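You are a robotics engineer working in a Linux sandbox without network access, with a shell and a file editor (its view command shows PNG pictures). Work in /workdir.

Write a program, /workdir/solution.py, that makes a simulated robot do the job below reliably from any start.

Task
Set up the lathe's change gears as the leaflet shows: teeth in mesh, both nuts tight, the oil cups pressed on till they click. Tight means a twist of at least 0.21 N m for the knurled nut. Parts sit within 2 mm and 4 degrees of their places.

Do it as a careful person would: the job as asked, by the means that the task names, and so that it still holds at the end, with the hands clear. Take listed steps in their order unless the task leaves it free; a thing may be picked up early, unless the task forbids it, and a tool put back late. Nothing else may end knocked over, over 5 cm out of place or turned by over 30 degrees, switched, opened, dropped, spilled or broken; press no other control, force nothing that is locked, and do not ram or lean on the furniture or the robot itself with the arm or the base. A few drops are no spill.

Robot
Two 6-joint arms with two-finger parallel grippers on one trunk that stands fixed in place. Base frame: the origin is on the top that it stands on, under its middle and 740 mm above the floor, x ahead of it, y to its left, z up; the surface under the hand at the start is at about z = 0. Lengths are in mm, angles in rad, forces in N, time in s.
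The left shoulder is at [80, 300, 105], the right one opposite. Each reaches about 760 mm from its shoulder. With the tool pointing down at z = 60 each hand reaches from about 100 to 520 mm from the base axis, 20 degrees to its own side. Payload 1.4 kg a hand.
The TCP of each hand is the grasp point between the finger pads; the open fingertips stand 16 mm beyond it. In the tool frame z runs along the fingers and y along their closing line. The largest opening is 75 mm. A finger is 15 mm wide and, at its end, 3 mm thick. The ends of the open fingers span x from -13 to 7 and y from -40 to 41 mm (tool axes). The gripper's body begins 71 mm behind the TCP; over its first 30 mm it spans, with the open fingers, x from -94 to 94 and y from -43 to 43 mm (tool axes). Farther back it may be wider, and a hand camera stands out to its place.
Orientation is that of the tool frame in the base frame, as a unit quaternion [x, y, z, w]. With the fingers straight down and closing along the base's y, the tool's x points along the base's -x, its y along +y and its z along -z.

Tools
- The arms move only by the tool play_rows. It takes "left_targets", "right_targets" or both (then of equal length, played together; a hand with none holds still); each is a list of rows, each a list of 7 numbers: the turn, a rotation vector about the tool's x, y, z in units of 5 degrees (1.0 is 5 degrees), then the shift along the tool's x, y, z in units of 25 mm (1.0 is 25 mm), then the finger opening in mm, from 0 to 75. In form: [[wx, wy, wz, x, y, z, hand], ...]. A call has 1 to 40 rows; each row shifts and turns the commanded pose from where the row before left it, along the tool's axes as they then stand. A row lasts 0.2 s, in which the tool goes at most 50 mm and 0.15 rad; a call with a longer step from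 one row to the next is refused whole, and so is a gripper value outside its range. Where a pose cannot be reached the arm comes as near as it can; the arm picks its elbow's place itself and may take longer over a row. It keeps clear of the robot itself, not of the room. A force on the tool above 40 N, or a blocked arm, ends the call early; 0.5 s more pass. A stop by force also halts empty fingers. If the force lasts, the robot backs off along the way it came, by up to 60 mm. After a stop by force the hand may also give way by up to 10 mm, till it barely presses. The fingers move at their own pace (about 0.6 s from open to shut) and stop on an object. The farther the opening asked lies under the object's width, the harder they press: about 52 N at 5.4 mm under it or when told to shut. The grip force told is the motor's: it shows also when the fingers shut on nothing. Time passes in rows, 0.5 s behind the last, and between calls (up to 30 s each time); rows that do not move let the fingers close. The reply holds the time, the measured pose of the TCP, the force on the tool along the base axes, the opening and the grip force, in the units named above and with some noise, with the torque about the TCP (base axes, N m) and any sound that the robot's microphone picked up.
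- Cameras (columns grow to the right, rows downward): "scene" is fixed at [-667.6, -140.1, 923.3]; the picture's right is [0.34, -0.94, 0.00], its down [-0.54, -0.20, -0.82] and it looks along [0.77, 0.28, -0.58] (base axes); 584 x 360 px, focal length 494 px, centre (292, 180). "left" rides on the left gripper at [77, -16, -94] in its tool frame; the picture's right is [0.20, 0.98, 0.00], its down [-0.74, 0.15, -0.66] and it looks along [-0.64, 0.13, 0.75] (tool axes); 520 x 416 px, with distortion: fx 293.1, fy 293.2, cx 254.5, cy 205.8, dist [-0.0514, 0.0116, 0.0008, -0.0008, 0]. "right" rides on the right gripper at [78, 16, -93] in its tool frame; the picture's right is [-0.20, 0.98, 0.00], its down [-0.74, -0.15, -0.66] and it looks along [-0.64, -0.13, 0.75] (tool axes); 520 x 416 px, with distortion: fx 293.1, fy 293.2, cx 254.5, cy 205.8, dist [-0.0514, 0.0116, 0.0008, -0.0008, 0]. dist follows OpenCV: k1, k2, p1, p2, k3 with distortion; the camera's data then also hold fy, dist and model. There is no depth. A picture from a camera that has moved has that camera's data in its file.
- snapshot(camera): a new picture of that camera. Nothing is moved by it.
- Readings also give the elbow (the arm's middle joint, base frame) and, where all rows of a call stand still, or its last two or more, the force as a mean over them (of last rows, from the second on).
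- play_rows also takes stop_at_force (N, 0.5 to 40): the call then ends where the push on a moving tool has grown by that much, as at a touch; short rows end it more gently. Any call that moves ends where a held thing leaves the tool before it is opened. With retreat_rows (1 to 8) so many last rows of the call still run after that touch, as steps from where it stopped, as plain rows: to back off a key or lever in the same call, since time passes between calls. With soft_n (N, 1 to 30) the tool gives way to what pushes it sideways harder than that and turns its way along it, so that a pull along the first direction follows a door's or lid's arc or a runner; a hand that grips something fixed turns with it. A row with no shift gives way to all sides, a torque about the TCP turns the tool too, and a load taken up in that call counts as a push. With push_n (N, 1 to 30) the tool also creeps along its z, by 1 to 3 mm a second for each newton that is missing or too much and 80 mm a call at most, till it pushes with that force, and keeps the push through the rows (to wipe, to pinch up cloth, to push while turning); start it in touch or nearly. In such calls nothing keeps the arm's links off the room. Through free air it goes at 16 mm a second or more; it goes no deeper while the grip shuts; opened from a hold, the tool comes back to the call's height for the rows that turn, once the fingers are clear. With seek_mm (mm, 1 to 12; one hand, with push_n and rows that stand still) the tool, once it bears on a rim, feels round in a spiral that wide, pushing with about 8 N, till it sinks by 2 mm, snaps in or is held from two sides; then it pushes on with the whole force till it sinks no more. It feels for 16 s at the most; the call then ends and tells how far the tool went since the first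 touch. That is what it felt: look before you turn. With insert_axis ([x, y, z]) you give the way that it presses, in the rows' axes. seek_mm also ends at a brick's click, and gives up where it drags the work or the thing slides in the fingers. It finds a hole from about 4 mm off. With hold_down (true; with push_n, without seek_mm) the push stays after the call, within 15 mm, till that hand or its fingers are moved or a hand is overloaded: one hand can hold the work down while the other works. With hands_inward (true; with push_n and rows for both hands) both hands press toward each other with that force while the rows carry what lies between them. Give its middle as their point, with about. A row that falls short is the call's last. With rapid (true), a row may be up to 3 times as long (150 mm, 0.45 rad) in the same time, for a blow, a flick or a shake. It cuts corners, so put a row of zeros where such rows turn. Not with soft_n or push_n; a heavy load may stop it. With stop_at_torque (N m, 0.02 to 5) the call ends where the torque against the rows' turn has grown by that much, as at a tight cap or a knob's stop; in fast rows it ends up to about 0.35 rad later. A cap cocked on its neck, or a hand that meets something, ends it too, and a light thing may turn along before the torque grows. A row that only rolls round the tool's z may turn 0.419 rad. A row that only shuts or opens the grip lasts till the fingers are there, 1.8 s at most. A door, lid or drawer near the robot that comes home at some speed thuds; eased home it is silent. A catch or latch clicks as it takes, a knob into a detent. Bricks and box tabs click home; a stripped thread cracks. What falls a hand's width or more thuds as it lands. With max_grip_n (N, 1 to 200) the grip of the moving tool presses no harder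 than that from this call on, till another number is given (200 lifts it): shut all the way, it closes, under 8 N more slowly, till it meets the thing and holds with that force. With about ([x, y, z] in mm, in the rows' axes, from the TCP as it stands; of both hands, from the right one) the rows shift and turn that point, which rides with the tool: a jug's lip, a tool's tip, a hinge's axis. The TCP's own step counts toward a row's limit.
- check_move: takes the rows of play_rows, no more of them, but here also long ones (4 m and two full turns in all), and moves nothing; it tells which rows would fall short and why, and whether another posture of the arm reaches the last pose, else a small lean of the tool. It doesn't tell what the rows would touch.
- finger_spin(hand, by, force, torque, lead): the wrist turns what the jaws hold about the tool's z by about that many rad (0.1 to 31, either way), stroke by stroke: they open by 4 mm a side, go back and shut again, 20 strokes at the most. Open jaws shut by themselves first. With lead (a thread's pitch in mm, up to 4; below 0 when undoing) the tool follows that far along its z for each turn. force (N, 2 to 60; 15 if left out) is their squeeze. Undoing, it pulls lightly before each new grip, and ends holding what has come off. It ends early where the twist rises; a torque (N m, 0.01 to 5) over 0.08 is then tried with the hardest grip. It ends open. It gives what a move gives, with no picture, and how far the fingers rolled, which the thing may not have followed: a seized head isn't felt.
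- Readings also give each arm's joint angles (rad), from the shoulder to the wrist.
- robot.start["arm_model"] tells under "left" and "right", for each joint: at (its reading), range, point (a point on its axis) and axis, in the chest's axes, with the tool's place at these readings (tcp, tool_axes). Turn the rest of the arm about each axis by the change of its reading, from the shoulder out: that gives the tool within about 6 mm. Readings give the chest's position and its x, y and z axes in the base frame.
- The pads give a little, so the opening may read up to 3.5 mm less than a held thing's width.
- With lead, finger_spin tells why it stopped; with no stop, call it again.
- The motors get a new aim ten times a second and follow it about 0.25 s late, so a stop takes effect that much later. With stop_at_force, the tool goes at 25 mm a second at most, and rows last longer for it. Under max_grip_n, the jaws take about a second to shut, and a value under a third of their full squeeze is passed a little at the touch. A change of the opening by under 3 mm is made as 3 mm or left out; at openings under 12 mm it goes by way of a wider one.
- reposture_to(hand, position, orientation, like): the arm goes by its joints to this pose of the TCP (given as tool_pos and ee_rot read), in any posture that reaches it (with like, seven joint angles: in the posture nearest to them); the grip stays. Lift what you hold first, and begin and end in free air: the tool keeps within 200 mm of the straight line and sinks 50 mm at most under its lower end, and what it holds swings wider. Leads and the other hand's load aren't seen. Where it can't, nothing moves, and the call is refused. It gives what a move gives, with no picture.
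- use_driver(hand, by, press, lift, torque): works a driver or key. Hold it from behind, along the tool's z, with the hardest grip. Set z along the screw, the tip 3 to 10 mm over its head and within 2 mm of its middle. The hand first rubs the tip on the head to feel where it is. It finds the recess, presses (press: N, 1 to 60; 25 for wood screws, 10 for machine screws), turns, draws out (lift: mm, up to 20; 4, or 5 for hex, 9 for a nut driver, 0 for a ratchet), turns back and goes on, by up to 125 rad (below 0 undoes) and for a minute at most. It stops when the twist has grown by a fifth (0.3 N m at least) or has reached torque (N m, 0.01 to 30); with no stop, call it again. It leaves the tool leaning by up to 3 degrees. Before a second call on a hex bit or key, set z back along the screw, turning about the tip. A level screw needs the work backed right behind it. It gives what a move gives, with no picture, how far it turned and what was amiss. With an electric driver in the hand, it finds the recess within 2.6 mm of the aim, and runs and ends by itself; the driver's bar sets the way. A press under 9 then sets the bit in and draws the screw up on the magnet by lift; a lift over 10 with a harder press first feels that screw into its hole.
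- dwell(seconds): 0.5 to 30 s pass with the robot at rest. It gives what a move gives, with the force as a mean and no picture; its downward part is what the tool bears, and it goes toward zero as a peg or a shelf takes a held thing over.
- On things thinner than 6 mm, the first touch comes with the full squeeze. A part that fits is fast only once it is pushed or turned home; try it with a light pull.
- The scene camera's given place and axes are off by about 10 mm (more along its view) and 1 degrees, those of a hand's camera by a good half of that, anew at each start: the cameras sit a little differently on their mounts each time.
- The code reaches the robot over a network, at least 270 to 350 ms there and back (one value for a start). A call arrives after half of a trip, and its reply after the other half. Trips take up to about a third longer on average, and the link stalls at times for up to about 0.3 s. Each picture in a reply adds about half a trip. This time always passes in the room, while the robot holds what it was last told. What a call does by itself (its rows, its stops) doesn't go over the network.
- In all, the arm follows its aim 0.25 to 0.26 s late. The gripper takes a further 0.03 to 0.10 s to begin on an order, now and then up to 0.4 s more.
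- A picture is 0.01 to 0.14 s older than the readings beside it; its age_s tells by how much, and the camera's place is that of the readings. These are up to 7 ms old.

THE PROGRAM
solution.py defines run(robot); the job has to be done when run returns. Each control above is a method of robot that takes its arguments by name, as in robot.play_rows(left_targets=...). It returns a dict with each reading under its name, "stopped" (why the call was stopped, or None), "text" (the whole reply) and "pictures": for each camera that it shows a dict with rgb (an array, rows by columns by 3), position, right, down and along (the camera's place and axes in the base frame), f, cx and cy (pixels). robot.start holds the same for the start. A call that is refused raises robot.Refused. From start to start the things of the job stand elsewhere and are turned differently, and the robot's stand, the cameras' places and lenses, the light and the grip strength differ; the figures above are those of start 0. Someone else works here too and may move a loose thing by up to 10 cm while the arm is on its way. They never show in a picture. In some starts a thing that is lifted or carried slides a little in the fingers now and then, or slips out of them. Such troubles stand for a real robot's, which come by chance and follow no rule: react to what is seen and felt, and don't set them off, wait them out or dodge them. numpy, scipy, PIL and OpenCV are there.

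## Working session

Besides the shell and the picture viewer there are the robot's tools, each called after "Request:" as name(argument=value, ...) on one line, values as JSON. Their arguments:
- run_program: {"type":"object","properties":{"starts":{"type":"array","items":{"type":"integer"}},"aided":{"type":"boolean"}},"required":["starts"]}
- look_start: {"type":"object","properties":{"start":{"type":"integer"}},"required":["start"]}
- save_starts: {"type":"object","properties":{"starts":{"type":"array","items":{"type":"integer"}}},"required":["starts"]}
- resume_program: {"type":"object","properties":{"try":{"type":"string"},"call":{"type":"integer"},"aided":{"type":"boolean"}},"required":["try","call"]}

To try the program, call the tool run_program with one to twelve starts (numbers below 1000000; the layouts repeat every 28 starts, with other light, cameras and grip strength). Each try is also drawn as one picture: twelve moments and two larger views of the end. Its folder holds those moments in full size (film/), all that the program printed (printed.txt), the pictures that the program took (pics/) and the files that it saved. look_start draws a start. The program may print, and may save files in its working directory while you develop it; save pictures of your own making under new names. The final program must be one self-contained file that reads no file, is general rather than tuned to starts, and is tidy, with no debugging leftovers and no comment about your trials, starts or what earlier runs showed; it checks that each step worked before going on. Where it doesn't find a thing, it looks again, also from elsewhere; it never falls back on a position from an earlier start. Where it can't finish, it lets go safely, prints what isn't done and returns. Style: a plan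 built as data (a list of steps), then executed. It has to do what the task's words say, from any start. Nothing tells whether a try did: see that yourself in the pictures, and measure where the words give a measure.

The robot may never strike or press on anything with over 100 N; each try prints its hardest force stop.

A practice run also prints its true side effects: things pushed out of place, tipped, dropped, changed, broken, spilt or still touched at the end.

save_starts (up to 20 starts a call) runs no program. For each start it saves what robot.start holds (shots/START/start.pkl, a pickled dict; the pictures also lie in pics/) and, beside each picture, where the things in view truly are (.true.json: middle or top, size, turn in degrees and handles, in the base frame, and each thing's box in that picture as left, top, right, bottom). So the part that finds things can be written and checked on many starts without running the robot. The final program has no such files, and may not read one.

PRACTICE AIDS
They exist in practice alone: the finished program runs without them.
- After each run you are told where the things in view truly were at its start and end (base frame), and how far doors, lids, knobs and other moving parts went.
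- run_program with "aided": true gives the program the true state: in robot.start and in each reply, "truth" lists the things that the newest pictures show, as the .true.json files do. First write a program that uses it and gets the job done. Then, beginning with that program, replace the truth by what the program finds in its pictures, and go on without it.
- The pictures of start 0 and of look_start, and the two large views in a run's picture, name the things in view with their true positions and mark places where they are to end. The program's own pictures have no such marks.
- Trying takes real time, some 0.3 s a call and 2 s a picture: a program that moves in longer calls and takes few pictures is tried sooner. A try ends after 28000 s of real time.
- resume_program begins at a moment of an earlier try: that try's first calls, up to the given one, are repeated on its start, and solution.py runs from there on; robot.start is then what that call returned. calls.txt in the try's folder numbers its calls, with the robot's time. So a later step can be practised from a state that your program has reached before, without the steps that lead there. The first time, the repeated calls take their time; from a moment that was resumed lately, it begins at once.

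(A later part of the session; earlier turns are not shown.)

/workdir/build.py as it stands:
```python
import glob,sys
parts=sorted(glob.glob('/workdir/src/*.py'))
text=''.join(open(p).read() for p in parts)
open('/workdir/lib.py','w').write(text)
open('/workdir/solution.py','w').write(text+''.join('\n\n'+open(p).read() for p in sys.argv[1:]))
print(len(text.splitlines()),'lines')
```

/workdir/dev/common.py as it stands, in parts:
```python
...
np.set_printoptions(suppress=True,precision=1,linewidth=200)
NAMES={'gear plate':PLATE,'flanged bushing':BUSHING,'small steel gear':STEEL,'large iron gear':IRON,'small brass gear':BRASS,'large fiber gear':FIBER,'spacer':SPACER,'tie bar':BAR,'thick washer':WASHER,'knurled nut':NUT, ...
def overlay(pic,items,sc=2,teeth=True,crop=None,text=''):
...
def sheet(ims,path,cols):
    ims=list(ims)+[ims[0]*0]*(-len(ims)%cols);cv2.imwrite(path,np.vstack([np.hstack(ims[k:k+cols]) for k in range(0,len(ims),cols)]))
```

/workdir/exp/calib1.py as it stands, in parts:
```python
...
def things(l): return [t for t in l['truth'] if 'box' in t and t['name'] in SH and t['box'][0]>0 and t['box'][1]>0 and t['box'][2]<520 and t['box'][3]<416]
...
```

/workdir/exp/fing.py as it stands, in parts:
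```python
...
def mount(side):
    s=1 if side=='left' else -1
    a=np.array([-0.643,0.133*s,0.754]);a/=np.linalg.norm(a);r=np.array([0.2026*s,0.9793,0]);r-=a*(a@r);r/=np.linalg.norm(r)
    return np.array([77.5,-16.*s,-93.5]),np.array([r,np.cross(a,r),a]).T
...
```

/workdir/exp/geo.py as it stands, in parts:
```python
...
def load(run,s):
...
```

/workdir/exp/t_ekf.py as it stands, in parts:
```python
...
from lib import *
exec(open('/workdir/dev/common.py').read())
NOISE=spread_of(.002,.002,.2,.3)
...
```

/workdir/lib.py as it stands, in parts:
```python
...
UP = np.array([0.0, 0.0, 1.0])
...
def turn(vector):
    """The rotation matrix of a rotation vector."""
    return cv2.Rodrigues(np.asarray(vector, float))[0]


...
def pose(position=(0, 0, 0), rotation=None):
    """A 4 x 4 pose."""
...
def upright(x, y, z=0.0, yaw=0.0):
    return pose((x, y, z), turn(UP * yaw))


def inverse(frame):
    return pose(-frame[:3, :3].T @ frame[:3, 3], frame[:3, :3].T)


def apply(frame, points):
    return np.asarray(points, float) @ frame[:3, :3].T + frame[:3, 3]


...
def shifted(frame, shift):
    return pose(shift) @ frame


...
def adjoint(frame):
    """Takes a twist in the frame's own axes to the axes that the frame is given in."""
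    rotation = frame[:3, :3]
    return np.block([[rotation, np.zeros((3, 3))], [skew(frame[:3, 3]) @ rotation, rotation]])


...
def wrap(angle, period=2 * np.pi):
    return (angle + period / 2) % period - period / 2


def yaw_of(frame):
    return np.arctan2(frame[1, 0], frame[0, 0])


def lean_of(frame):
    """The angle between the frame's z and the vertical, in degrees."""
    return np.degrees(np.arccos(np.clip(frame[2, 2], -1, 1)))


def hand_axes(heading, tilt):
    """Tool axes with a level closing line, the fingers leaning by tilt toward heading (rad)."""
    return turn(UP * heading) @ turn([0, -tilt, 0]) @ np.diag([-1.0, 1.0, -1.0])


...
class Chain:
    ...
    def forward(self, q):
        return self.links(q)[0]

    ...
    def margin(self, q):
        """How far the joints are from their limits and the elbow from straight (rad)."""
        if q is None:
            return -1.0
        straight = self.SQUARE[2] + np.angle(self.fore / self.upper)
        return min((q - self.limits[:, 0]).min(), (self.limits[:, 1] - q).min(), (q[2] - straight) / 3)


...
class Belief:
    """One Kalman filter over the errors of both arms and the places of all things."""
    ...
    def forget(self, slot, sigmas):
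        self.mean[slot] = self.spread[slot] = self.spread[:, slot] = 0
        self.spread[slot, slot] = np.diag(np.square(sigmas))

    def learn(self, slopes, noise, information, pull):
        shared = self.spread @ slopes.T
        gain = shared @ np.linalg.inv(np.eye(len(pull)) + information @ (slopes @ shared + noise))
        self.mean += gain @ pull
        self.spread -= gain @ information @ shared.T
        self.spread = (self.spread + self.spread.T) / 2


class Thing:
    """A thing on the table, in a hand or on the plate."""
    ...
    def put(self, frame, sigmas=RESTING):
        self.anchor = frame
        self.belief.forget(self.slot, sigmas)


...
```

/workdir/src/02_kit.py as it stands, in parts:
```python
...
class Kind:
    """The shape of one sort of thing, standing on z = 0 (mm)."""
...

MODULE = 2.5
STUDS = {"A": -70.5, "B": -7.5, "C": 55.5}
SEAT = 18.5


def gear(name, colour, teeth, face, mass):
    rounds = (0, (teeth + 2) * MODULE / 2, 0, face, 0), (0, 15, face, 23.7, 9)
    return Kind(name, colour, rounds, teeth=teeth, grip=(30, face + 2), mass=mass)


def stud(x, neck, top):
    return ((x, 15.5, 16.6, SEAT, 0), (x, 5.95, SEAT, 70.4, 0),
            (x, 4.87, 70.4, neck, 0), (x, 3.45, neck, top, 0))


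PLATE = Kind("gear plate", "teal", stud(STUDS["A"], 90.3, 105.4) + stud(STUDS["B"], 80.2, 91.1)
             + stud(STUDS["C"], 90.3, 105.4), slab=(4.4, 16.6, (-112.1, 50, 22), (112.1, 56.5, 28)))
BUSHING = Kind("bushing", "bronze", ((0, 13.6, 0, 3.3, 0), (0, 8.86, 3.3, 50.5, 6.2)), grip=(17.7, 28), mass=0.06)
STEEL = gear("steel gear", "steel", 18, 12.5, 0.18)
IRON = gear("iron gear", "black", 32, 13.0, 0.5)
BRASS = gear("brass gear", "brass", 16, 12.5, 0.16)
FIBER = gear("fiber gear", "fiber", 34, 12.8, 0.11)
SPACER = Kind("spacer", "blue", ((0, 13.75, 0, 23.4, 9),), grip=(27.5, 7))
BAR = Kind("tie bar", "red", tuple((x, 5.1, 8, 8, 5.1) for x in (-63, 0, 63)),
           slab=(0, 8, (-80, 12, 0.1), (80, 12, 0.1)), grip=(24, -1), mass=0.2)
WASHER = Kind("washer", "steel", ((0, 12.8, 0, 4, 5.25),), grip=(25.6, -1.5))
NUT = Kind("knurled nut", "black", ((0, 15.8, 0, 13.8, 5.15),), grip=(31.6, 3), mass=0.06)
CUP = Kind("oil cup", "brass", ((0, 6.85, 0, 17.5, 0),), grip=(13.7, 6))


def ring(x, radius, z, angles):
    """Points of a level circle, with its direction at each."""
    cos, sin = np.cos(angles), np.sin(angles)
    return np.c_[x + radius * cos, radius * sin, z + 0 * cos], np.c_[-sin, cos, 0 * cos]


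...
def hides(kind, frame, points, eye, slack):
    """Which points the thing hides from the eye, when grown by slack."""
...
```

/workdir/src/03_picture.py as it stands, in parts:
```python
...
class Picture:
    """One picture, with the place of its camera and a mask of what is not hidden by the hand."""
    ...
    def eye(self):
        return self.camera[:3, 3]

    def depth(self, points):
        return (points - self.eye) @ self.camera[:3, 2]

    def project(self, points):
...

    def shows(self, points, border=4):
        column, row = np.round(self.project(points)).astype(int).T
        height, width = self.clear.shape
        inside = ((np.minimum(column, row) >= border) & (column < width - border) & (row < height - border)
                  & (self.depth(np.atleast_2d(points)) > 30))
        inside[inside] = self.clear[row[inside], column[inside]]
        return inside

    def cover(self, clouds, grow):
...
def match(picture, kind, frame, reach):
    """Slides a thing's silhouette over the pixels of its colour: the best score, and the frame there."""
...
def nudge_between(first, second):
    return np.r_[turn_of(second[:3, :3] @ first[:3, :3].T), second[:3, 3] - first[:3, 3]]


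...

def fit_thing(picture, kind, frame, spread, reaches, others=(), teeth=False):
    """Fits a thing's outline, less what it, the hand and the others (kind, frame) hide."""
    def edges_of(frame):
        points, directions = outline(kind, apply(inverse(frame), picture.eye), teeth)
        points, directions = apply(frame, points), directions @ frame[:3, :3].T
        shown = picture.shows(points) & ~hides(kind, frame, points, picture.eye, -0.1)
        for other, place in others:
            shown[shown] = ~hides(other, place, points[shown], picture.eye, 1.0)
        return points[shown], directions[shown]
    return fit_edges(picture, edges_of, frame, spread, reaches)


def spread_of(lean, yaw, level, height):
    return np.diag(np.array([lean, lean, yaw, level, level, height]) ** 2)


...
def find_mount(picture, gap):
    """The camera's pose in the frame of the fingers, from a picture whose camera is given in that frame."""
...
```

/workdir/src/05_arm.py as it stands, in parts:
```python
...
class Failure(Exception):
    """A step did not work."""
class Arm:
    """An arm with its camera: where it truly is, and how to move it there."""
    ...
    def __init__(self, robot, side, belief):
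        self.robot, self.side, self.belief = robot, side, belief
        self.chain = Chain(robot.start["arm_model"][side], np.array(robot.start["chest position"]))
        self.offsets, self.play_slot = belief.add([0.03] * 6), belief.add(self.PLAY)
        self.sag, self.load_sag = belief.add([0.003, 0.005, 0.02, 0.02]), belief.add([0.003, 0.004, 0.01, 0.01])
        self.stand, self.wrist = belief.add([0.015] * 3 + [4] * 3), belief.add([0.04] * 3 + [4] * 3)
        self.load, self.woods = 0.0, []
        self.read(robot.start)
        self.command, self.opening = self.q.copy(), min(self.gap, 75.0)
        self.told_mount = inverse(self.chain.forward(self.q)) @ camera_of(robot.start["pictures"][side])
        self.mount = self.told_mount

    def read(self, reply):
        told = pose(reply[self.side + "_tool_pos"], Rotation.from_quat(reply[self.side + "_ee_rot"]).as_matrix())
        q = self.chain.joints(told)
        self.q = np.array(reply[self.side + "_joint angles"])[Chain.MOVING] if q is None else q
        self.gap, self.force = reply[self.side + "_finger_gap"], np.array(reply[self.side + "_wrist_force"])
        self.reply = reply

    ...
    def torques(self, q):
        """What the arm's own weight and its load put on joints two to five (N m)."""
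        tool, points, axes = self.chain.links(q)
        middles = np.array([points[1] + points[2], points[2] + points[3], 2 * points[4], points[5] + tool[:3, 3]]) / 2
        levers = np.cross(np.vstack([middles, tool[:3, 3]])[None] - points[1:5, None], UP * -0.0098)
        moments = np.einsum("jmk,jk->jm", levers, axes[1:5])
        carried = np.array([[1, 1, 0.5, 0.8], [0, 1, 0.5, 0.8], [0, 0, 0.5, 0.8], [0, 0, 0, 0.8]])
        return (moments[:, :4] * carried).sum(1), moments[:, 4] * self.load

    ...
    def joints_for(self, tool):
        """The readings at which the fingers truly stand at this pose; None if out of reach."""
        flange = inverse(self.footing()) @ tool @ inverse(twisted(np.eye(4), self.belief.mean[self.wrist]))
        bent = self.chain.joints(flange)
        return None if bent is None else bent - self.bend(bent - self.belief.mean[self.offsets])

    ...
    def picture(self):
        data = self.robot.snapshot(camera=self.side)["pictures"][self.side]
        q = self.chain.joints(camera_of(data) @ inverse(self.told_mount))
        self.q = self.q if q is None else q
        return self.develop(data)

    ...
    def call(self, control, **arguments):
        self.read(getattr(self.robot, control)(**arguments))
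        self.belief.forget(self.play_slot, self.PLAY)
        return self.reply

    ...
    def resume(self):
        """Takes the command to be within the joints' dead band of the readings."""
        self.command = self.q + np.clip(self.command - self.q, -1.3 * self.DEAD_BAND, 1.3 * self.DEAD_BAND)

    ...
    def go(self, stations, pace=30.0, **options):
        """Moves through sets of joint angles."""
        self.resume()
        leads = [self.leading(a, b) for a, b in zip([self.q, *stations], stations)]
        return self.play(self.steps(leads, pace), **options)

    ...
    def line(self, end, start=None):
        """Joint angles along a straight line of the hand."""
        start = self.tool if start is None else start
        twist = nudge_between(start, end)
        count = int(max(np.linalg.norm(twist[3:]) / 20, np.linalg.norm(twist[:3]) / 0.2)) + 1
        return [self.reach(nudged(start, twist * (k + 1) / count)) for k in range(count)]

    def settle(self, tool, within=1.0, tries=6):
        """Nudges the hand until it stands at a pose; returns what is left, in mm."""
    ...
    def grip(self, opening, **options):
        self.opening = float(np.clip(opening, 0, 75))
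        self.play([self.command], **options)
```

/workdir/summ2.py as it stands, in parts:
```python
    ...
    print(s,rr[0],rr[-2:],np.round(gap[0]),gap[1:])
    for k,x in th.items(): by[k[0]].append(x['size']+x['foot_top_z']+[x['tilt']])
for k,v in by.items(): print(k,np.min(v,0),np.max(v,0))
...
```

View /workdir/view/a.png

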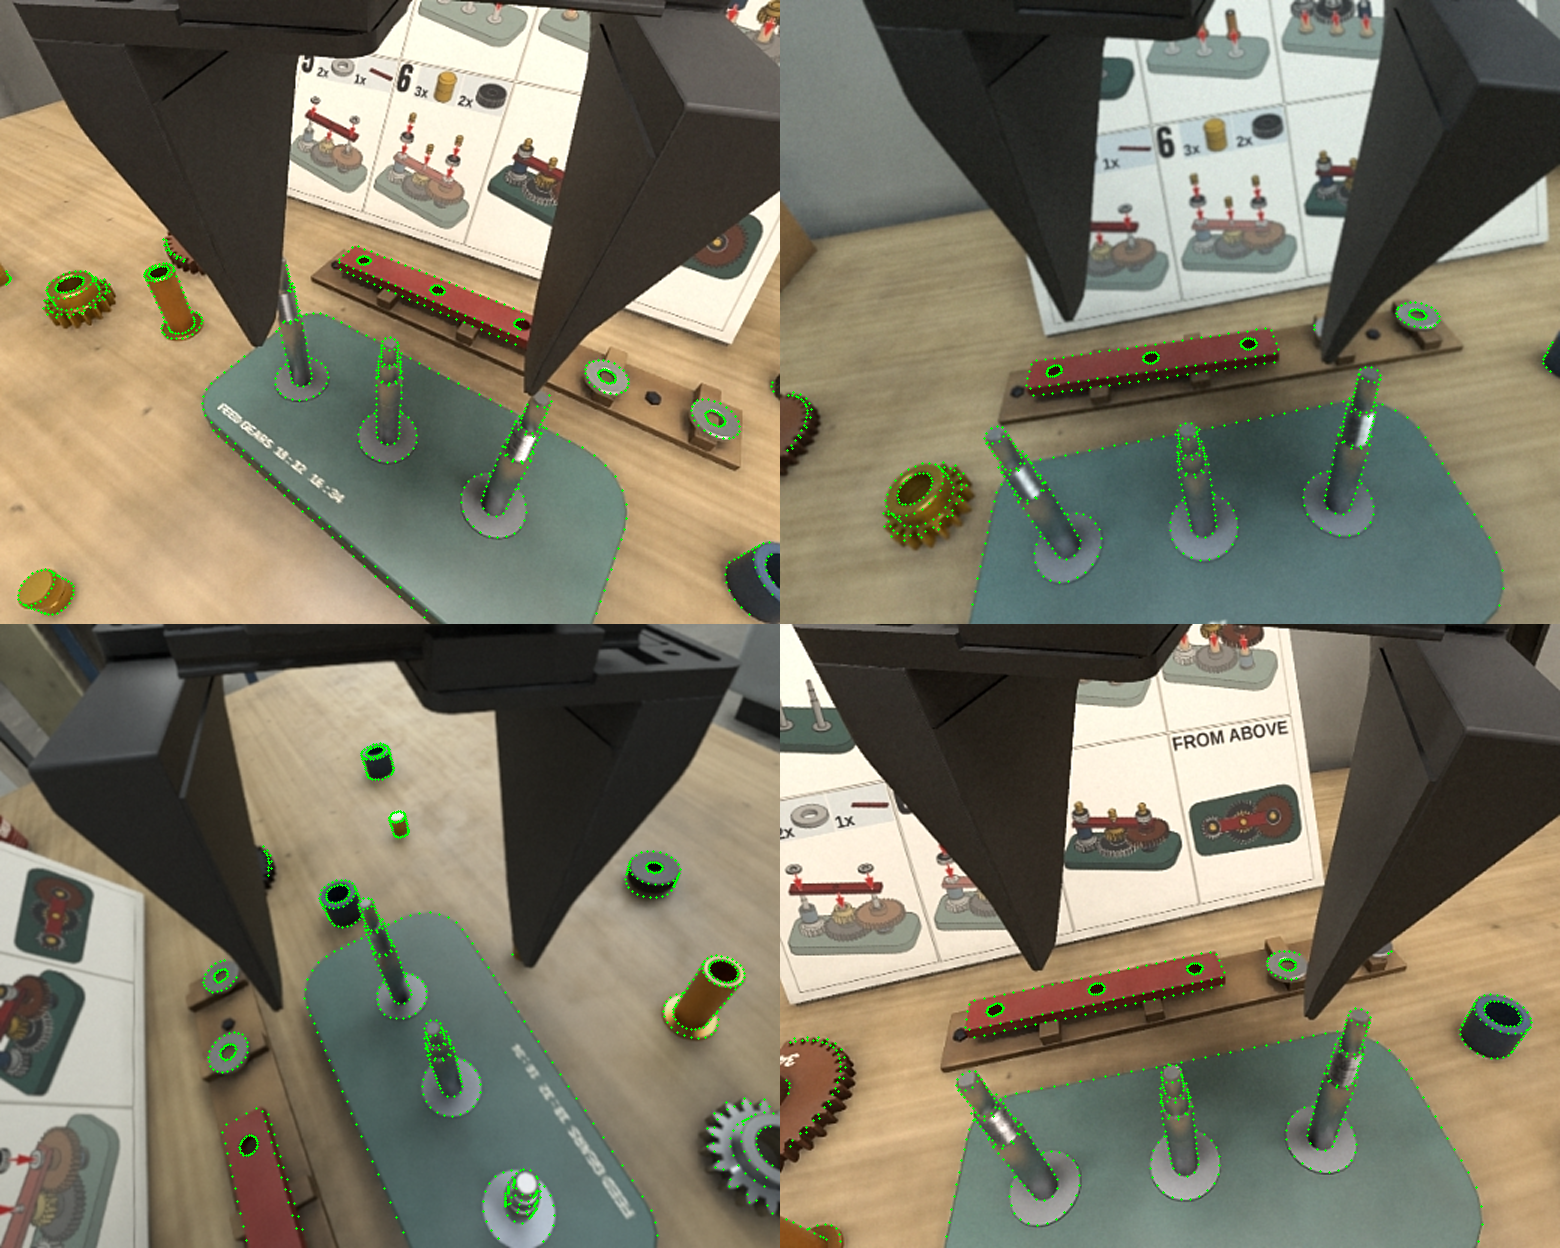

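```bash
cd /workdir && python - <<'E'
s=open('src/02_kit.py').read()
a=s.index("MODULE = 2.5");b=s.index("def ring(")
s=s[:a]+'''MODULE = 2.5
STUDS = {"A": -70.6, "B": -7.6, "C": 55.4}


def gear(name, colour, teeth, mass):
    rounds = (0, (teeth + 2) * MODULE / 2 - 0.2, 1, 12.5, 0), (0, 14.9, 12.5, 23.7, 9)
    return Kind(name, colour, rounds, teeth=teeth, grip=(30, 14.5), mass=mass)


def stud(x, neck, top):
    return (x, 15.5, 16.5, 18.7, 0), (x, 5.9, 18.7, 71, 0), (x, 4.9, 71, neck, 0), (x, 3.45, neck, top, 0)


PLATE = Kind("gear plate", "teal", stud(STUDS["A"], 89.6, 105.7) + stud(STUDS["B"], 81.4, 91.5)
             + stud(STUDS["C"], 89.6, 105.7), slab=(1.7, 16.5, (-112.6, 50.5, 20.3), (112.2, 56.8, 30.5)))
BUSHING = Kind("bushing", "bronze", ((0, 13.8, 1, 3.4, 0), (0, 8.8, 3.4, 50.8, 6.1)), grip=(17.6, 26), mass=0.06)
STEEL = gear("steel gear", "steel", 18, 0.18)
IRON = gear("iron gear", "black", 32, 0.5)
BRASS = gear("brass gear", "brass", 16, 0.16)
FIBER = gear("fiber gear", "fiber", 34, 0.11)
SPACER = Kind("spacer", "blue", ((0, 13.8, 1, 23.7, 9),), grip=(27.5, 8))
BAR = Kind("tie bar", "red", tuple((x, 5, 8, 8, 5) for x in (-63, 0, 63)),
           slab=(0.8, 8, (-80, 12, 0.1), (80, 12, 0.1)), grip=(24, 0), mass=0.2)
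WASHER = Kind("washer", "steel", ((0, 12.9, 1, 3.9, 5.2),), grip=(25.6, -2))
NUT = Kind("knurled nut", "black", ((0, 15.7, 1, 14.1, 5.1),), grip=(31.2, 3), mass=0.06)
CUP = Kind("oil cup", "brass", ((0, 6.8, 1, 17.7, 0),), grip=(14, 5))


'''+s[b:]
open('src/02_kit.py','w').write(s)

s=open('src/03_picture.py').read()
s=s.replace('''def fit_thing(picture, kind, frame, spread, reaches, others=(), teeth=False):''','''def fit_thing(picture, kind, frame, spread, reaches, others=(), teeth=False, shows=None):''')
s=s.replace("shown = picture.shows(points) & ~hides(kind","shown = (shows or picture.shows)(points) & ~hides(kind")
s=s.replace('''    def shows(self, points, border=4):
        column, row = np.round(self.project(points)).astype(int).T
        height, width = self.clear.shape
        inside = ((np.minimum(column, row) >= border) & (column < width - border) & (row < height - border)
                  & (self.depth(np.atleast_2d(points)) > 30))
        inside[inside] = self.clear[row[inside], column[inside]]
        return inside
''','''    def frames(self, points):
        pixels = self.project(points)
        inside = (pixels > 4) & (pixels < np.array(self.clear.shape[::-1]) - 5)
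        return inside.all(1) & (self.depth(np.atleast_2d(points)) > 30)

    def shows(self, points):
        inside = self.frames(points)
        column, row = np.round(self.project(points)[inside]).astype(int).T
        inside[inside] = self.clear[row, column]
        return inside
''')
s+='''

def before_fingers(points, eye, gap):
    """Which points (tool frame) lie in front of the fingers or in sight between them."""
    share = np.maximum((11 - points[:, 0]) / (eye[0] - points[:, 0]), 0)
    passing = points[:, 1] + share * (eye[1] - points[:, 1])
    return (points[:, 0] > 11) | (np.maximum(np.abs(points[:, 1]), np.abs(passing)) < gap / 2 - 0.5)
'''
open('src/03_picture.py','w').write(s)
s=open('src/05_arm.py').read()
s=s.replace("self.load, self.woods = 0.0, []","self.held, self.in_hand, self.woods = None, np.eye(4), []").replace("moments[:, 4] * self.load","moments[:, 4] * (self.held.kind.mass if self.held else 0)")
open('src/05_arm.py','w').write(s)
E
cat > src/06_bench.py <<'E'


# ---------------------------------------------------------------- the bench and what is seen on it

class Bench:
    """The arms and the things, kept up to date from pictures."""

    FIT_NOISE = spread_of(0.002, 0.002, 0.15, 0.25)

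    def __init__(self, robot):
        self.robot, self.belief = robot, Belief()
        self.arms = [Arm(robot, side, self.belief) for side in ("left", "right")]
        self.plate, self.loose, self.fitted = None, [], []

    def shapes(self, but=None):
        """Kind and frame of every known thing."""
        shapes = [(thing.kind, thing.frame) for thing in [self.plate, *self.loose] if thing not in (None, but)]
        shapes += [(kind, self.plate.frame @ place) for kind, place in self.fitted]
        return shapes + [(arm.held.kind, arm.tool @ arm.in_hand) for arm in self.arms if arm.held not in (None, but)]

    def in_front(self, picture, thing, frame):
        """The other things that may hide some of this one."""
        def off_sight(kind, other):
            way = frame[:3, 3] - picture.eye
            share = np.clip((other[:3, 3] - picture.eye) @ way / (way @ way), 0, 1)
            return np.linalg.norm(other[:3, 3] - picture.eye - share * way) - kind.radius - kind.height
        return [shape for shape in self.shapes(but=thing) if off_sight(*shape) < thing.kind.radius]

    def measure(self, arm, picture, thing):
        """Looks for a thing where it is expected, and learns from it. Tells whether it was there."""
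        kind, expected = thing.kind, thing.frame
        slopes = -arm.slopes(expected[:3, 3])
        slopes[:, thing.slot] = np.eye(6)
        spread = slopes @ self.belief.spread @ slopes.T + self.FIT_NOISE
        doubt, frame = np.sqrt(np.trace(spread[3:, 3:])), expected
        if doubt > 3:
            for reach in (min(2.5 * doubt, 40), 5):
                score, frame = match(picture, kind, frame, reach)
            if score < 0.25:
                return False
        reaches = (14, 10, 7, 5, 3, 2, 2) if kind.slab and doubt > 3 else (5, 3, 2, 2)
        fit = fit_thing(picture, kind, frame, spread, reaches, self.in_front(picture, thing, frame))
        self.last = fit
        if fit.quality < 0.5 or fit.count < 15:
            return False
        self.belief.learn(slopes, self.FIT_NOISE, fit.information,
                          fit.information @ nudge_between(expected, fit.frame) + fit.pull)
        picture.camera = arm.tool @ arm.mount
        return True

    def measure_held(self, arm, picture):
        """Finds how the held thing sits between the fingers."""
        tool = arm.tool
        into_tool = inverse(tool)

        def shows(points):
            between = before_fingers(apply(into_tool, points), arm.mount[:3, 3], arm.gap)
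            return picture.shows(points) | (between & picture.frames(points))
        pinch = tool @ pose((0, 0, 10))
        frame = tool @ arm.in_hand
        lever = adjoint(shifted(pinch, -frame[:3, 3]))
        spread = lever @ np.diag(np.square([0.015, 0.04, 0.015, 2, 0.4, 1.5])) @ lever.T
        fit = fit_thing(picture, arm.held.kind, frame, spread, (6, 4, 3, 2, 2), shows=shows)
        self.last = fit
        if fit.quality > 0.5:
            arm.in_hand = into_tool @ fit.frame
        return fit.quality > 0.5


def grasp_pose(kind, frame, heading, tilt):
    """The tool's pose with the fingertips on either side of a standing thing."""
    axes = hand_axes(heading, tilt)
    position = frame[:3, 3] - axes @ [4.5 * tilt, 0, 12]
    position[2] = frame[2, 3] + kind.grip[1] + 16 * np.cos(tilt) + 7 * abs(np.sin(tilt))
    return pose(position, axes)
E
cat >> dev/common.py <<'E'
class Spy:
    def __init__(s,robot,n=0): s.r=robot;s.n=n;s.start=robot.start;s.Refused=robot.Refused;s.log=[]
    def __getattr__(s,name):
        def f(**k):
            s.n+=1;r=getattr(s.r,name)(**k)
            s.log.append((name,k,{a:({c:{x:y for x,y in p.items() if x!='rgb'} for c,p in b.items()} if a=='pictures' else b) for a,b in r.items()}));return r
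        return f
class Pk(pickle.Pickler):
    def persistent_id(s,o):
        if isinstance(o,Spy): return 'robot'
        if isinstance(o,Kind): return 'kind:'+o.name
        if isinstance(o,type) and o.__name__ in('Bench','Arm','Belief','Thing','Chain','Fit','Job') : return 'class:'+o.__name__
def dump(o):
    def conv(x,seen):
        if id(x) in seen: return seen[id(x)]
        if isinstance(x,Spy): return ('@robot',)
        if isinstance(x,Kind): return ('@kind',x.name)
        if type(x).__name__ in globals() and hasattr(x,'__dict__') and not isinstance(x,(Picture,Rotation)):
            d={'@class':type(x).__name__};seen[id(x)]=d;d.update({k:conv(v,seen) for k,v in x.__dict__.items()});return d
        if isinstance(x,Picture): return None
        if isinstance(x,list): return [conv(v,seen) for v in x]
        if isinstance(x,tuple): return tuple(conv(v,seen) for v in x)
        if isinstance(x,dict): return {k:conv(v,seen) for k,v in x.items() if k not in('pictures','arm_model')}
        return x
    return conv(o,{})
def undump(o,robot):
    KN={v.name:v for v in globals().values() if isinstance(v,Kind)}
    def conv(x,seen):
        if id(x) in seen: return seen[id(x)]
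        if isinstance(x,tuple) and len(x) and isinstance(x[0],str) and x[0]=='@robot': return robot
        if isinstance(x,tuple) and len(x) and isinstance(x[0],str) and x[0]=='@kind': return KN[x[1]]
        if isinstance(x,dict) and '@class' in x:
            y=object.__new__(globals()[x['@class']]);seen[id(x)]=y;y.__dict__.update({k:conv(v,seen) for k,v in x.items() if k!='@class'});return y
        if isinstance(x,list): return [conv(v,seen) for v in x]
        if isinstance(x,tuple): return tuple(conv(v,seen) for v in x)
        if isinstance(x,dict): return {k:conv(v,seen) for k,v in x.items()}
        return x
    return conv(o,{})
def checkpoint(b,tag):
    pickle.dump(dump(b),open(f'ck_{b.robot.n}.pkl','wb'));print('== checkpoint',tag,b.robot.n)
def restore(robot,run,n):
    return undump(pickle.load(open(f'/workdir/runs/{run}/ck_{n}.pkl','rb')),Spy(robot,n))
E
python - <<'E'
s=open('/workdir/dev/common.py').read()
a=s.index("class Pk(");b=s.index("def dump(o)")
open('/workdir/dev/common.py','w').write(s[:a]+s[b:])
E
cat > dev/probe.py <<'E'
IM=[]
def az(arm,p): d=p[:2]-arm.chain.base[:2];return np.arctan2(d[1],d[0])
def travel(arm,tool,clear=165):
    t0=arm.tool;st=[]
    def up(t):
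        for tilt in np.arange(0,.8,.05):
            u=pose((t[0,3],t[1,3],max(clear,t[2,3])),t[:3,:3]@turn([0,-tilt,0]))
            if arm.chain.margin(arm.joints_for(u))>.05: return u
        raise Failure('up')
    a,b=up(t0),up(tool)
    def vert(t,u):
        o=[]
        for z in np.linspace(t[2,3],u[2,3],int((u[2,3]-t[2,3])/20)+2)[1:-1]:
            for tilt in np.arange(0,.8,.05):
                q=arm.joints_for(pose((t[0,3],t[1,3],z),t[:3,:3]@turn([0,-tilt,0])))
                if arm.chain.margin(q)>.05: o.append(q);break
        return o
    arm.go(vert(t0,a)+[arm.reach(a),arm.reach(b)]+vert(tool,b)[::-1]+[arm.reach(tool)])
def setup(robot,side='left'):
    b=Bench(Spy(robot));arm=b.arms[side=='right']
    arm.mount,q=find_mount(Picture(robot.start['pictures'][side],arm.told_mount),arm.gap)
    for t in pickle.load(open('/workdir/allt.pkl','rb'))[LAYOUT].values():
        if t['name'] in NAMES:
            th=Thing(b.belief,NAMES[t['name']],upright(*t['centre'][:2],15 if t['name'] in('tie bar','thick washer') else 0,np.radians(t['yaw'])))
            if th.kind is PLATE: b.plate=th;b.belief.forget(th.slot,[.003,.003,.01,.5,.5,.3])
            else: b.loose.append(th)
    p=b.plate.frame[:3,3];h=az(arm,p)
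    for dh,t,back,z in((0,.25,60,165),(.7,.3,20,150),(-.7,.3,20,150),(0,.05,10,135)):
        d=np.array([np.cos(h+dh),np.sin(h+dh),0]);travel(arm,pose(p-d*back+UP*z,hand_axes(h+dh,t)),150)
        pic=arm.picture();print('plate',b.measure(arm,pic,b.plate),round(b.last.quality,2))
    return b,arm
def show(arm,tag):
    print(f'{tag:10s} n={arm.robot.n} t={arm.reply["time"]} gap {arm.gap} F {arm.force} lag',(arm.chain.forward(arm.command)[:3,3]-arm.chain.forward(arm.q)[:3,3]),arm.reply['stopped'])
def said(arm): print('   TEXT:',' | '.join(l for l in arm.reply['text'].splitlines() if not l.startswith(('left_','right_','chest','time','left joints','right joints','truth')))[:500])
def pick(b,arm,th,tilt=.22,heading=None):
    h=az(arm,th.frame[:3,3]) if heading is None else heading;k=th.kind
    arm.opening=min(75,k.grip[0]+24)
    hov=lambda:shifted(grasp_pose(k,th.frame,h,tilt),UP*(k.height-k.grip[1]+25))
    travel(arm,hov())
    for i in range(2):
        th.put(th.frame);pic=arm.picture();ok=b.measure(arm,pic,th);print('see',k.name,ok,round(b.last.quality,2),th.frame[:3,3]-th.anchor[:3,3])
        if np.linalg.norm(th.frame[:3,3]-th.anchor[:3,3])<8: break
        arm.go(arm.line(hov()))
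    g=grasp_pose(k,th.frame,h,tilt);arm.go(arm.line(shifted(g,UP*4)),pace=15);print('settle',round(arm.settle(g,1.2),2))
    arm.grip(0);show(arm,'gripped')
    arm.held=th;b.loose.remove(th);ih=inverse(arm.tool)@th.frame
    ih[1,3]-=apply(ih,UP*(k.grip[1]+5))[1];arm.in_hand=ih
    arm.go(arm.line(shifted(arm.tool,UP*30)),pace=15);show(arm,'lifted')
def seen_held(b,arm,pic):
    old=arm.in_hand;ok=b.measure_held(arm,pic);d=nudge_between(old,arm.in_hand);print('held',ok,round(b.last.quality,2),b.last.count,np.degrees(d[:3]),d[3:])
    IM.append(overlay(pic,[(arm.held.kind,arm.tool@arm.in_hand)]+b.shapes(but=arm.held),2,False,(apply(arm.tool,[0,0,25]),200),arm.held.kind.name));sheet(IM,'seen.png',4)
def tool_for(b,arm,stud,z,yaw):
    return b.plate.frame@upright(STUDS[stud],0,z,yaw)@inverse(arm.in_hand)
def where(b,arm,stud):
    f=inverse(b.plate.frame@upright(STUDS[stud],0))@arm.tool@arm.in_hand;return f'at {f[:3,3]} lean {lean_of(f):.1f} yaw {np.degrees(yaw_of(f)):.1f} F {arm.force} lag {arm.chain.forward(arm.command)[:3,3]-arm.chain.forward(arm.q)[:3,3]} {arm.reply["stopped"]}'
def hover(b,arm,stud,heading=None,yaw=None):
    top=91.5 if stud=='B' and arm.held.kind is not BAR else 105.7
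    if yaw is None:
        h=az(arm,apply(b.plate.frame,[STUDS[stud],0,0])) if heading is None else heading
        t=tool_for(b,arm,stud,0,0);yaw=wrap(h-np.arctan2(t[1,1],t[0,1])+np.pi/2)
    travel(arm,tool_for(b,arm,stud,max(top,100)+10,yaw),175 if arm.held.kind is BUSHING else 160)
    pic=arm.picture();seen_held(b,arm,pic);print('plate',b.measure(arm,pic,b.plate),round(b.last.quality,2),b.last.count)
    print('settle',round(arm.settle(tool_for(b,arm,stud,top+4,yaw),.8),2),where(b,arm,stud));return yaw
def release(b,arm,stud,z):
    k=arm.held.kind;arm.resume();arm.grip(k.grip[0]+14);b.fitted.append((k,upright(STUDS[stud],0,z)));arm.held=None
    t=arm.tool;arm.go(arm.line(shifted(t,UP*max(10,128-t[2,3]))),pace=15)
def truth(arm,*names):
    for t in arm.robot.snapshot(camera=arm.side).get('truth',[]):
        if t['name'] in names: print('   truth',t['name'],t['centre'],t['yaw'],t['tilt'],t['foot_top_z'])
def nearest(b,arm,kind): return min((t for t in b.loose if t.kind is kind),key=lambda t:np.linalg.norm(t.frame[:2,3]-arm.chain.base[:2]))
E
cat > dev/t1.py <<'E'
LAYOUT=0
def run(robot):
    b,arm=setup(robot)
    for stud in 'ABC':
        pick(b,arm,nearest(b,arm,BUSHING));yaw=hover(b,arm,stud);checkpoint(b,'over '+stud)
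        for z in (96,86,76,66,56,40,25,17):
            arm.go([arm.reach(tool_for(b,arm,stud,z,yaw))],pace=5);print(z,where(b,arm,stud))
            if (inverse(b.plate.frame)@arm.tool@arm.in_hand)[2,3]>z+8:
                arm.call('play_rows',left_targets=[arm.row(np.zeros(6))]*3,push_n=12,seek_mm=4,insert_axis=[float(x) for x in -arm.tool[2,:3]]);said(arm);arm.resume();print('seek',where(b,arm,stud));break
        release(b,arm,stud,18.7);truth(arm,'flanged bushing','gear plate')
    checkpoint(b,'bushings')
E
python build.py dev/common.py dev/probe.py dev/t1.py
```

```text
823 lines
```

Request:
run_program(starts=[0], aided=true)

```text
start 0: the program ran to its end; ended at 157 s after 74 calls; force stops 0; side effects: none; picture: runs/009_start0/film.png
truly, at the start (base frame, mm): gear plate middle [372.0, 169.0, 53.0], turned -139.0 degrees; flanged bushing middle [396.0, 496.0, 26.0], turned 142.0 degrees; flanged bushing middle [504.0, 295.0, 26.0], turned -13.0 degrees; small steel gear middle [564.0, 524.0, 12.0], turned 2.0 degrees; large iron gear middle [183.0, 79.0, 14.0], turned -131.0 degrees; small brass gear middle [540.0, 370.0, 12.0], turned -89.0 degrees; large fiber gear middle [603.0, 272.0, 12.0], turned 40.0 degrees; spacer middle [267.0, 21.0, 12.0], turned -115.0 degrees; spacer middle [371.0, -162.0, 12.0], turned -135.0 degrees; tie bar middle [479.0, 115.0, 19.0], turned -135.0 degrees; thick washer middle [386.0, 35.0, 17.0], turned -138.0 degrees; thick washer middle [344.0, -11.0, 17.0], turned -146.0 degrees; knurled nut middle [252.0, 247.0, 7.0], turned 160.0 degrees; knurled nut middle [352.0, -98.0, 7.0], turned -96.0 degrees; oil cup middle [124.0, 187.0, 9.0], turned 123.0 degrees; oil cup middle [339.0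, 336.0, 9.0], turned -6.0 degrees
truly, at the end (base frame, mm): gear plate middle [372.0, 169.0, 53.0], turned -139.0 degrees; flanged bushing middle [372.0, 530.0, 12.0], turned -130.0 degrees; flanged bushing middle [494.0, 386.0, 26.0], turned -15.0 degrees; flanged bushing middle [426.0, 215.0, 44.0], turned -64.0 degrees; large iron gear middle [183.0, 79.0, 14.0], turned -131.0 degrees; small brass gear middle [540.0, 370.0, 12.0], turned -89.0 degrees; large fiber gear middle [603.0, 272.0, 12.0], turned 40.0 degrees; spacer middle [267.0, 21.0, 12.0], turned -115.0 degrees; spacer middle [371.0, -162.0, 12.0], turned -135.0 degrees; tie bar middle [479.0, 115.0, 19.0], turned -135.0 degrees; thick washer middle [386.0, 35.0, 17.0], turned -138.0 degrees; thick washer middle [344.0, -11.0, 17.0], turned -146.0 degrees; knurled nut middle [252.0, 247.0, 7.0], turned 160.0 degrees; knurled nut middle [352.0, -98.0, 7.0], turned -96.0 degrees; oil cup middle [124.0, 187.0, 9.0], turned 123.0 degrees; oil cup middle [339.0, 336.0, 9.0], turned -6.0 degrees
0.88 [-0.9 -1.3  0. ]
settle 0.89
gripped    n=38 t=59.9 gap 17.0 F [-1.9 -0.2  1.9] lag [ 0.  -2.9 -8.9] None
lifted     n=39 t=61.7 gap 17.0 F [-0.3  0.3 -2.9] lag [ 2.9 -1.3 14.7] None
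held False 0.02 47 [0. 0. 0.] [0. 0. 0.]
plate False 0.02 47
settle 0.83 at [-0.2 -0.9 95.3] lean 0.2 yaw -130.4 F [ 5.2 -1.7  3.3] lag [0.5 0.4 1.5] None
== checkpoint over B 44
96 at [-0.2 -0.9 95.3] lean 0.2 yaw -130.4 F [ 4.9 -1.4  2.2] lag [0.3 0.2 2. ] None
86 at [ 0.5 -2.3 86.1] lean 0.3 yaw -130.3 F [ 5.3 -1.2  1.6] lag [ 1.8 -0.4  1.2] None
76 at [ 2.3 -1.7 75.9] lean 0.4 yaw -130.4 F [ 0.9 -0.8  1.1] lag [ 1.4 -3.1 -6.7] None
66 at [ 1.4 -1.8 68.2] lean 0.2 yaw -130.5 F [1.3 0.  2.3] lag [ 2.3  0.5 -9.1] None
56 at [ 1.3 -1.8 63.9] lean 0.1 yaw -130.4 F [ 3.1 -0.2  8.8] lag [  2.2   0.3 -14.8] None
40 at [ 1.2 -1.  63. ] lean 1.9 yaw -130.3 F [-0.9  1.1 17. ] lag [  2.4   0.5 -29.7] None
   TEXT: the left tool went since the first touch: [-0.1, -0.3, 0.0]
seek at [ 0.5 -1.5 63.6] lean 2.0 yaw -129.8 F [0.1 0.3 9.5] lag [  0.1   1.3 -10.4] None
   truth gear plate [372.0, 169.0, 53.0] -139.0 0 [0.0, 106.0]
   truth flanged bushing [372.0, 530.0, 12.0] -130.0 96 [-9.0, 32.0]
   truth flanged bushing [504.0, 295.0, 26.0] -13.0 0 [0.0, 51.0]
   truth flanged bushing [426.0, 215.0, 44.0] -64.0 0 [18.0, 69.0]
see bushing False 0.02 [0. 0. 0.]
settle 1.51
gripped    n=62 t=122.8 gap 0.0 F [ 1.3  0.2 -1.9] lag [ 0.9  1.  10.7] None
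lifted     n=63 t=124.3 gap 0.0 F [ 0.1 -0.5 -2.7] lag [ 0.9  0.4 13.6] None
held False 0.26 47 [0. 0. 0.] [0. 0. 0.]
plate True 0.79 326
settle 0.51 at [  0.4  -0.  109.2] lean 0.2 yaw 94.8 F [ 4.1 -3.   2.2] lag [-0.2  0.3  1.6] None
== checkpoint over C 66
96 at [ 0.4 -0.2 94.9] lean 0.4 yaw 94.8 F [ 4.5 -3.8  1.5] lag [-0.1  0.3  2.2] None
86 at [ 0.6  0.3 85.1] lean 0.2 yaw 94.8 F [ 4.6 -3.2  2.4] lag [-0.2  0.6  1.9] None
76 at [ 0.1  1.1 83.3] lean 1.1 yaw 94.7 F [ 3.3 -2.7  5.5] lag [-0.3  0.6 -6.3] None
66 at [ 0.   0.8 82.3] lean 1.5 yaw 94.8 F [-0.4 -1.7 13.8] lag [ -0.1  -0.1 -22.8] None
   TEXT: the left tool went since the first touch: [-0.2, -0.3, 0.0]
seek at [ 0.1  1.1 82.5] lean 1.8 yaw 94.5 F [ 0.8 -0.9  9.6] lag [ -0.1  -0.5 -10. ] None
   truth gear plate [372.0, 169.0, 53.0] -139.0 0 [0.0, 106.0]
   truth flanged bushing [372.0, 530.0, 12.0] -130.0 96 [-9.0, 32.0]
   truth flanged bushing [494.0, 386.0, 26.0] -15.0 0 [0.0, 51.0]
   truth flanged bushing [426.0, 215.0, 44.0] -64.0 0 [18.0, 69.0]
== checkpoint bushings 74
```

```bash
cd /workdir && head -42 runs/009_start0/printed.txt; ls runs/009_start0
```

```text
plate True 0.84
plate True 0.79
plate True 0.79
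plate True 0.81
see bushing True 0.85 [-1.8  0.7  0. ]
settle 0.49
gripped    n=13 t=22.0 gap 17.0 F [ 2.1 -0.2  2. ] lag [-1.3  1.7  0.4] None
lifted     n=14 t=23.7 gap 17.0 F [ 0.2 -1.1 -3. ] lag [1.8 2.8 9.2] None
held True 0.72 79 [ 0.1 -0.8 -0. ] [-0.6  0.   0.3]
plate True 0.82 156
settle 1.04 at [ -1.1  -0.1 109. ] lean 0.3 yaw 75.6 F [-5.9  2.1 -4.5] lag [ 4.6 -1.7 -0.9] None
== checkpoint over A 21
96 at [ 1.  -1.  93.3] lean 0.8 yaw 75.7 F [ 5.6 -1.9  1.5] lag [-0.2 -3.9  4.5] None
86 at [ 0.8 -0.2 82.1] lean 0.8 yaw 75.7 F [6.  0.1 1.1] lag [-0.8 -3.3  5.7] None
76 at [ 1.5 -0.6 75. ] lean 0.4 yaw 75.6 F [ 6.1 -1.3  1.9] lag [ 0.5 -3.   2.8] None
66 at [ 0.8  0.1 67. ] lean 0.2 yaw 75.6 F [ 5.4 -0.9  1. ] lag [0.6 0.8 0.1] None
56 at [ 0.5  0.2 56.1] lean 0.1 yaw 75.6 F [ 2.3 -0.4  1.1] lag [ 0.1  1.1 -7.4] None
40 at [-0.2 -1.  39.8] lean 0.2 yaw 75.8 F [ 2.7 -0.9  1.4] lag [ 0.7  2.7 -7.1] None
25 at [ 0.5  0.1 30.1] lean 0.5 yaw 75.6 F [0.7 0.6 1.2] lag [ -0.2   1.1 -12.4] None
17 at [ 0.9 -0.1 19.7] lean 0.4 yaw 75.6 F [-0.1 -0.3  1.8] lag [ -0.1   1.3 -10. ] None
   truth gear plate [372.0, 169.0, 53.0] -139.0 0 [0.0, 106.0]
   truth flanged bushing [396.0, 496.0, 26.0] 142.0 0 [0.0, 51.0]
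   truth flanged bushing [504.0, 295.0, 26.0] -13.0 0 [0.0, 51.0]
   truth flanged bushing [426.0, 215.0, 44.0] -64.0 0 [18.0, 69.0]
see bushing True 0.88 [-0.9 -1.3  0. ]
settle 0.89
gripped    n=38 t=59.9 gap 17.0 F [-1.9 -0.2  1.9] lag [ 0.  -2.9 -8.9] None
lifted     n=39 t=61.7 gap 17.0 F [-0.3  0.3 -2.9] lag [ 2.9 -1.3 14.7] None
held False 0.02 47 [0. 0. 0.] [0. 0. 0.]
plate False 0.02 47
settle 0.83 at [-0.2 -0.9 95.3] lean 0.2 yaw -130.4 F [ 5.2 -1.7  3.3] lag [0.5 0.4 1.5] None
== checkpoint over B 44
96 at [-0.2 -0.9 95.3] lean 0.2 yaw -130.4 F [ 4.9 -1.4  2.2] lag [0.3 0.2 2. ] None
86 at [ 0.5 -2.3 86.1] lean 0.3 yaw -130.3 F [ 5.3 -1.2  1.6] lag [ 1.8 -0.4  1.2] None
76 at [ 2.3 -1.7 75.9] lean 0.4 yaw -130.4 F [ 0.9 -0.8  1.1] lag [ 1.4 -3.1 -6.7] None
66 at [ 1.4 -1.8 68.2] lean 0.2 yaw -130.5 F [1.3 0.  2.3] lag [ 2.3  0.5 -9.1] None
56 at [ 1.3 -1.8 63.9] lean 0.1 yaw -130.4 F [ 3.1 -0.2  8.8] lag [  2.2   0.3 -14.8] None
40 at [ 1.2 -1.  63. ] lean 1.9 yaw -130.3 F [-0.9  1.1 17. ] lag [  2.4   0.5 -29.7] None
   TEXT: the left tool went since the first touch: [-0.1, -0.3, 0.0]
seek at [ 0.5 -1.5 63.6] lean 2.0 yaw -129.8 F [0.1 0.3 9.5] lag [  0.1   1.3 -10.4] None
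   truth gear plate [372.0, 169.0, 53.0] -139.0 0 [0.0, 106.0]
   truth flanged bushing [372.0, 530.0, 12.0] -130.0 96 [-9.0, 32.0]
calls.txt
ck_21.pkl
ck_44.pkl
ck_66.pkl
ck_74.pkl
film
film.png
pics
printed.txt
seen.png
solution.py
```

View /workdir/runs/009_start0/seen.png

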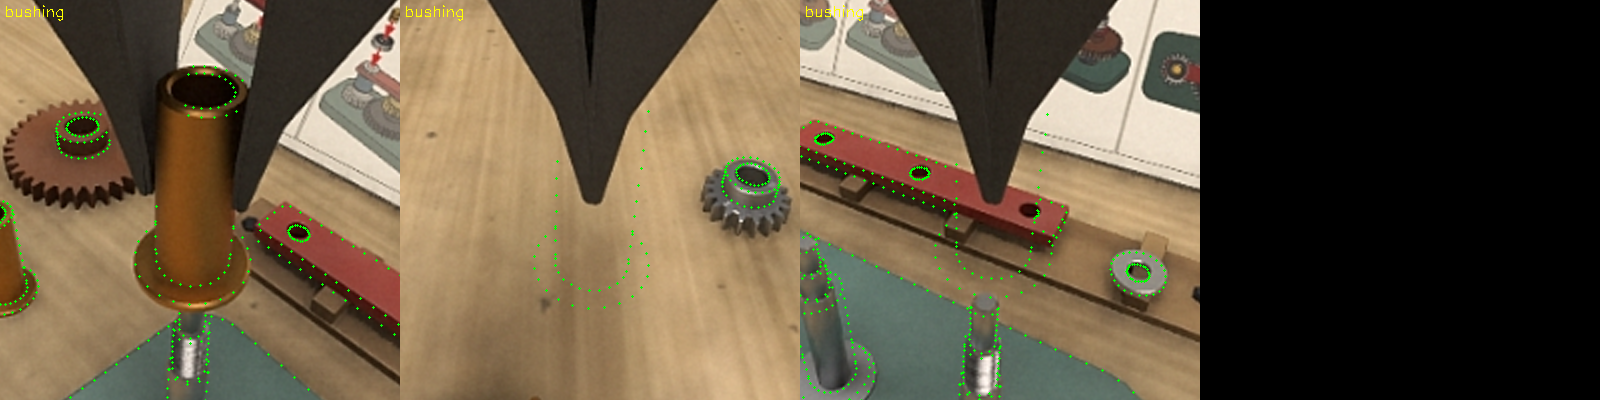

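View /workdir/runs/009_start0/film.png

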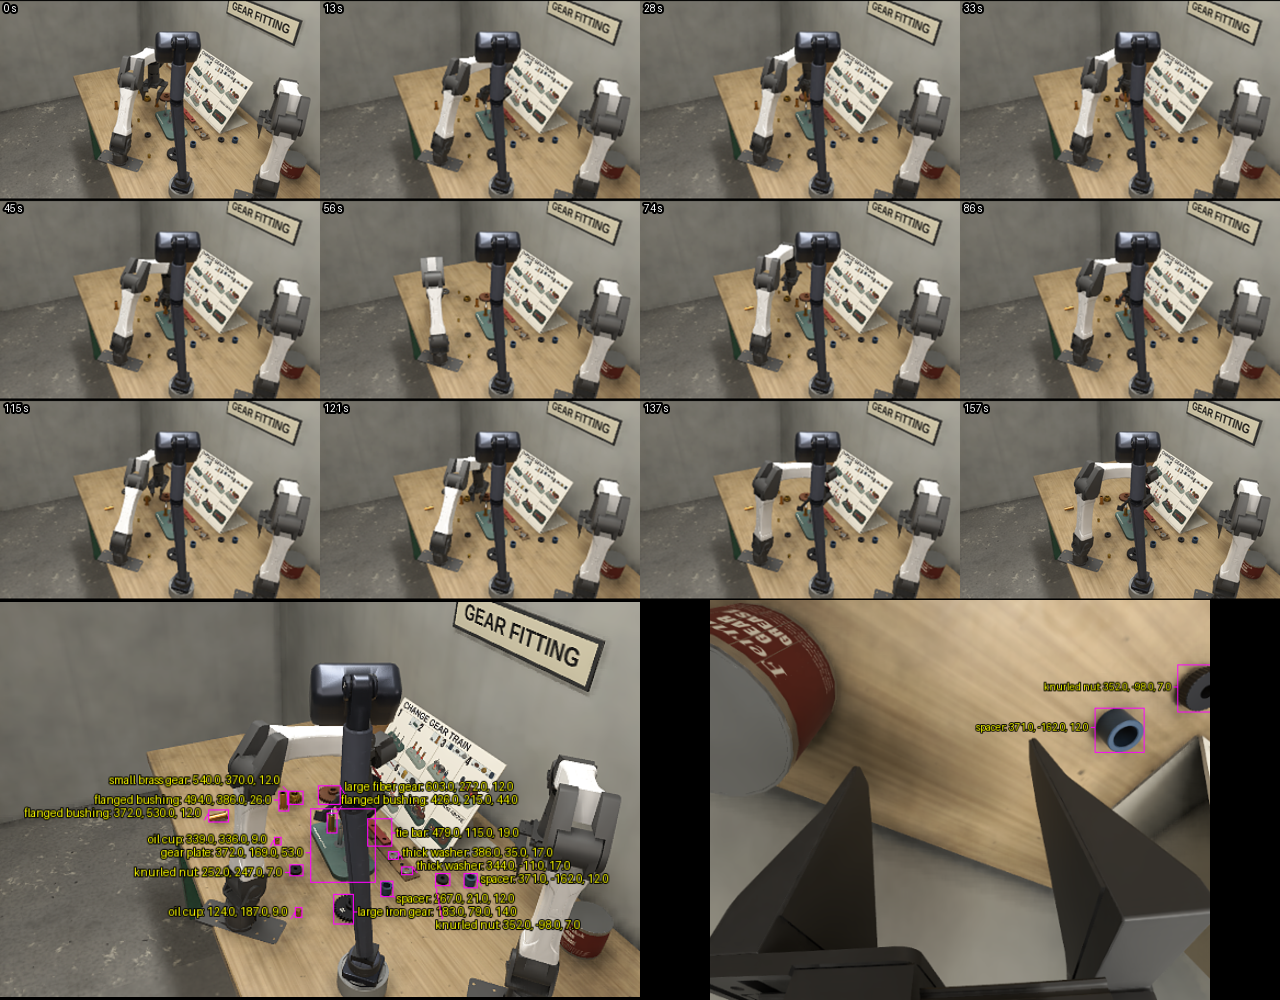

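```bash
cd /workdir && sed -n 32,46p runs/009_start0/calls.txt
```

```text
32 49.8 s snapshot
33 54.2 s play_rows
34 54.6 s snapshot
35 56.4 s play_rows
36 57.6 s play_rows
37 58.7 s play_rows
38 59.9 s play_rows
39 61.7 s play_rows
40 64.5 s play_rows
41 64.8 s snapshot
42 74.0 s play_rows
43 80.6 s play_rows
44 81.9 s play_rows
45 82.9 s play_rows
46 84.4 s play_rows
```

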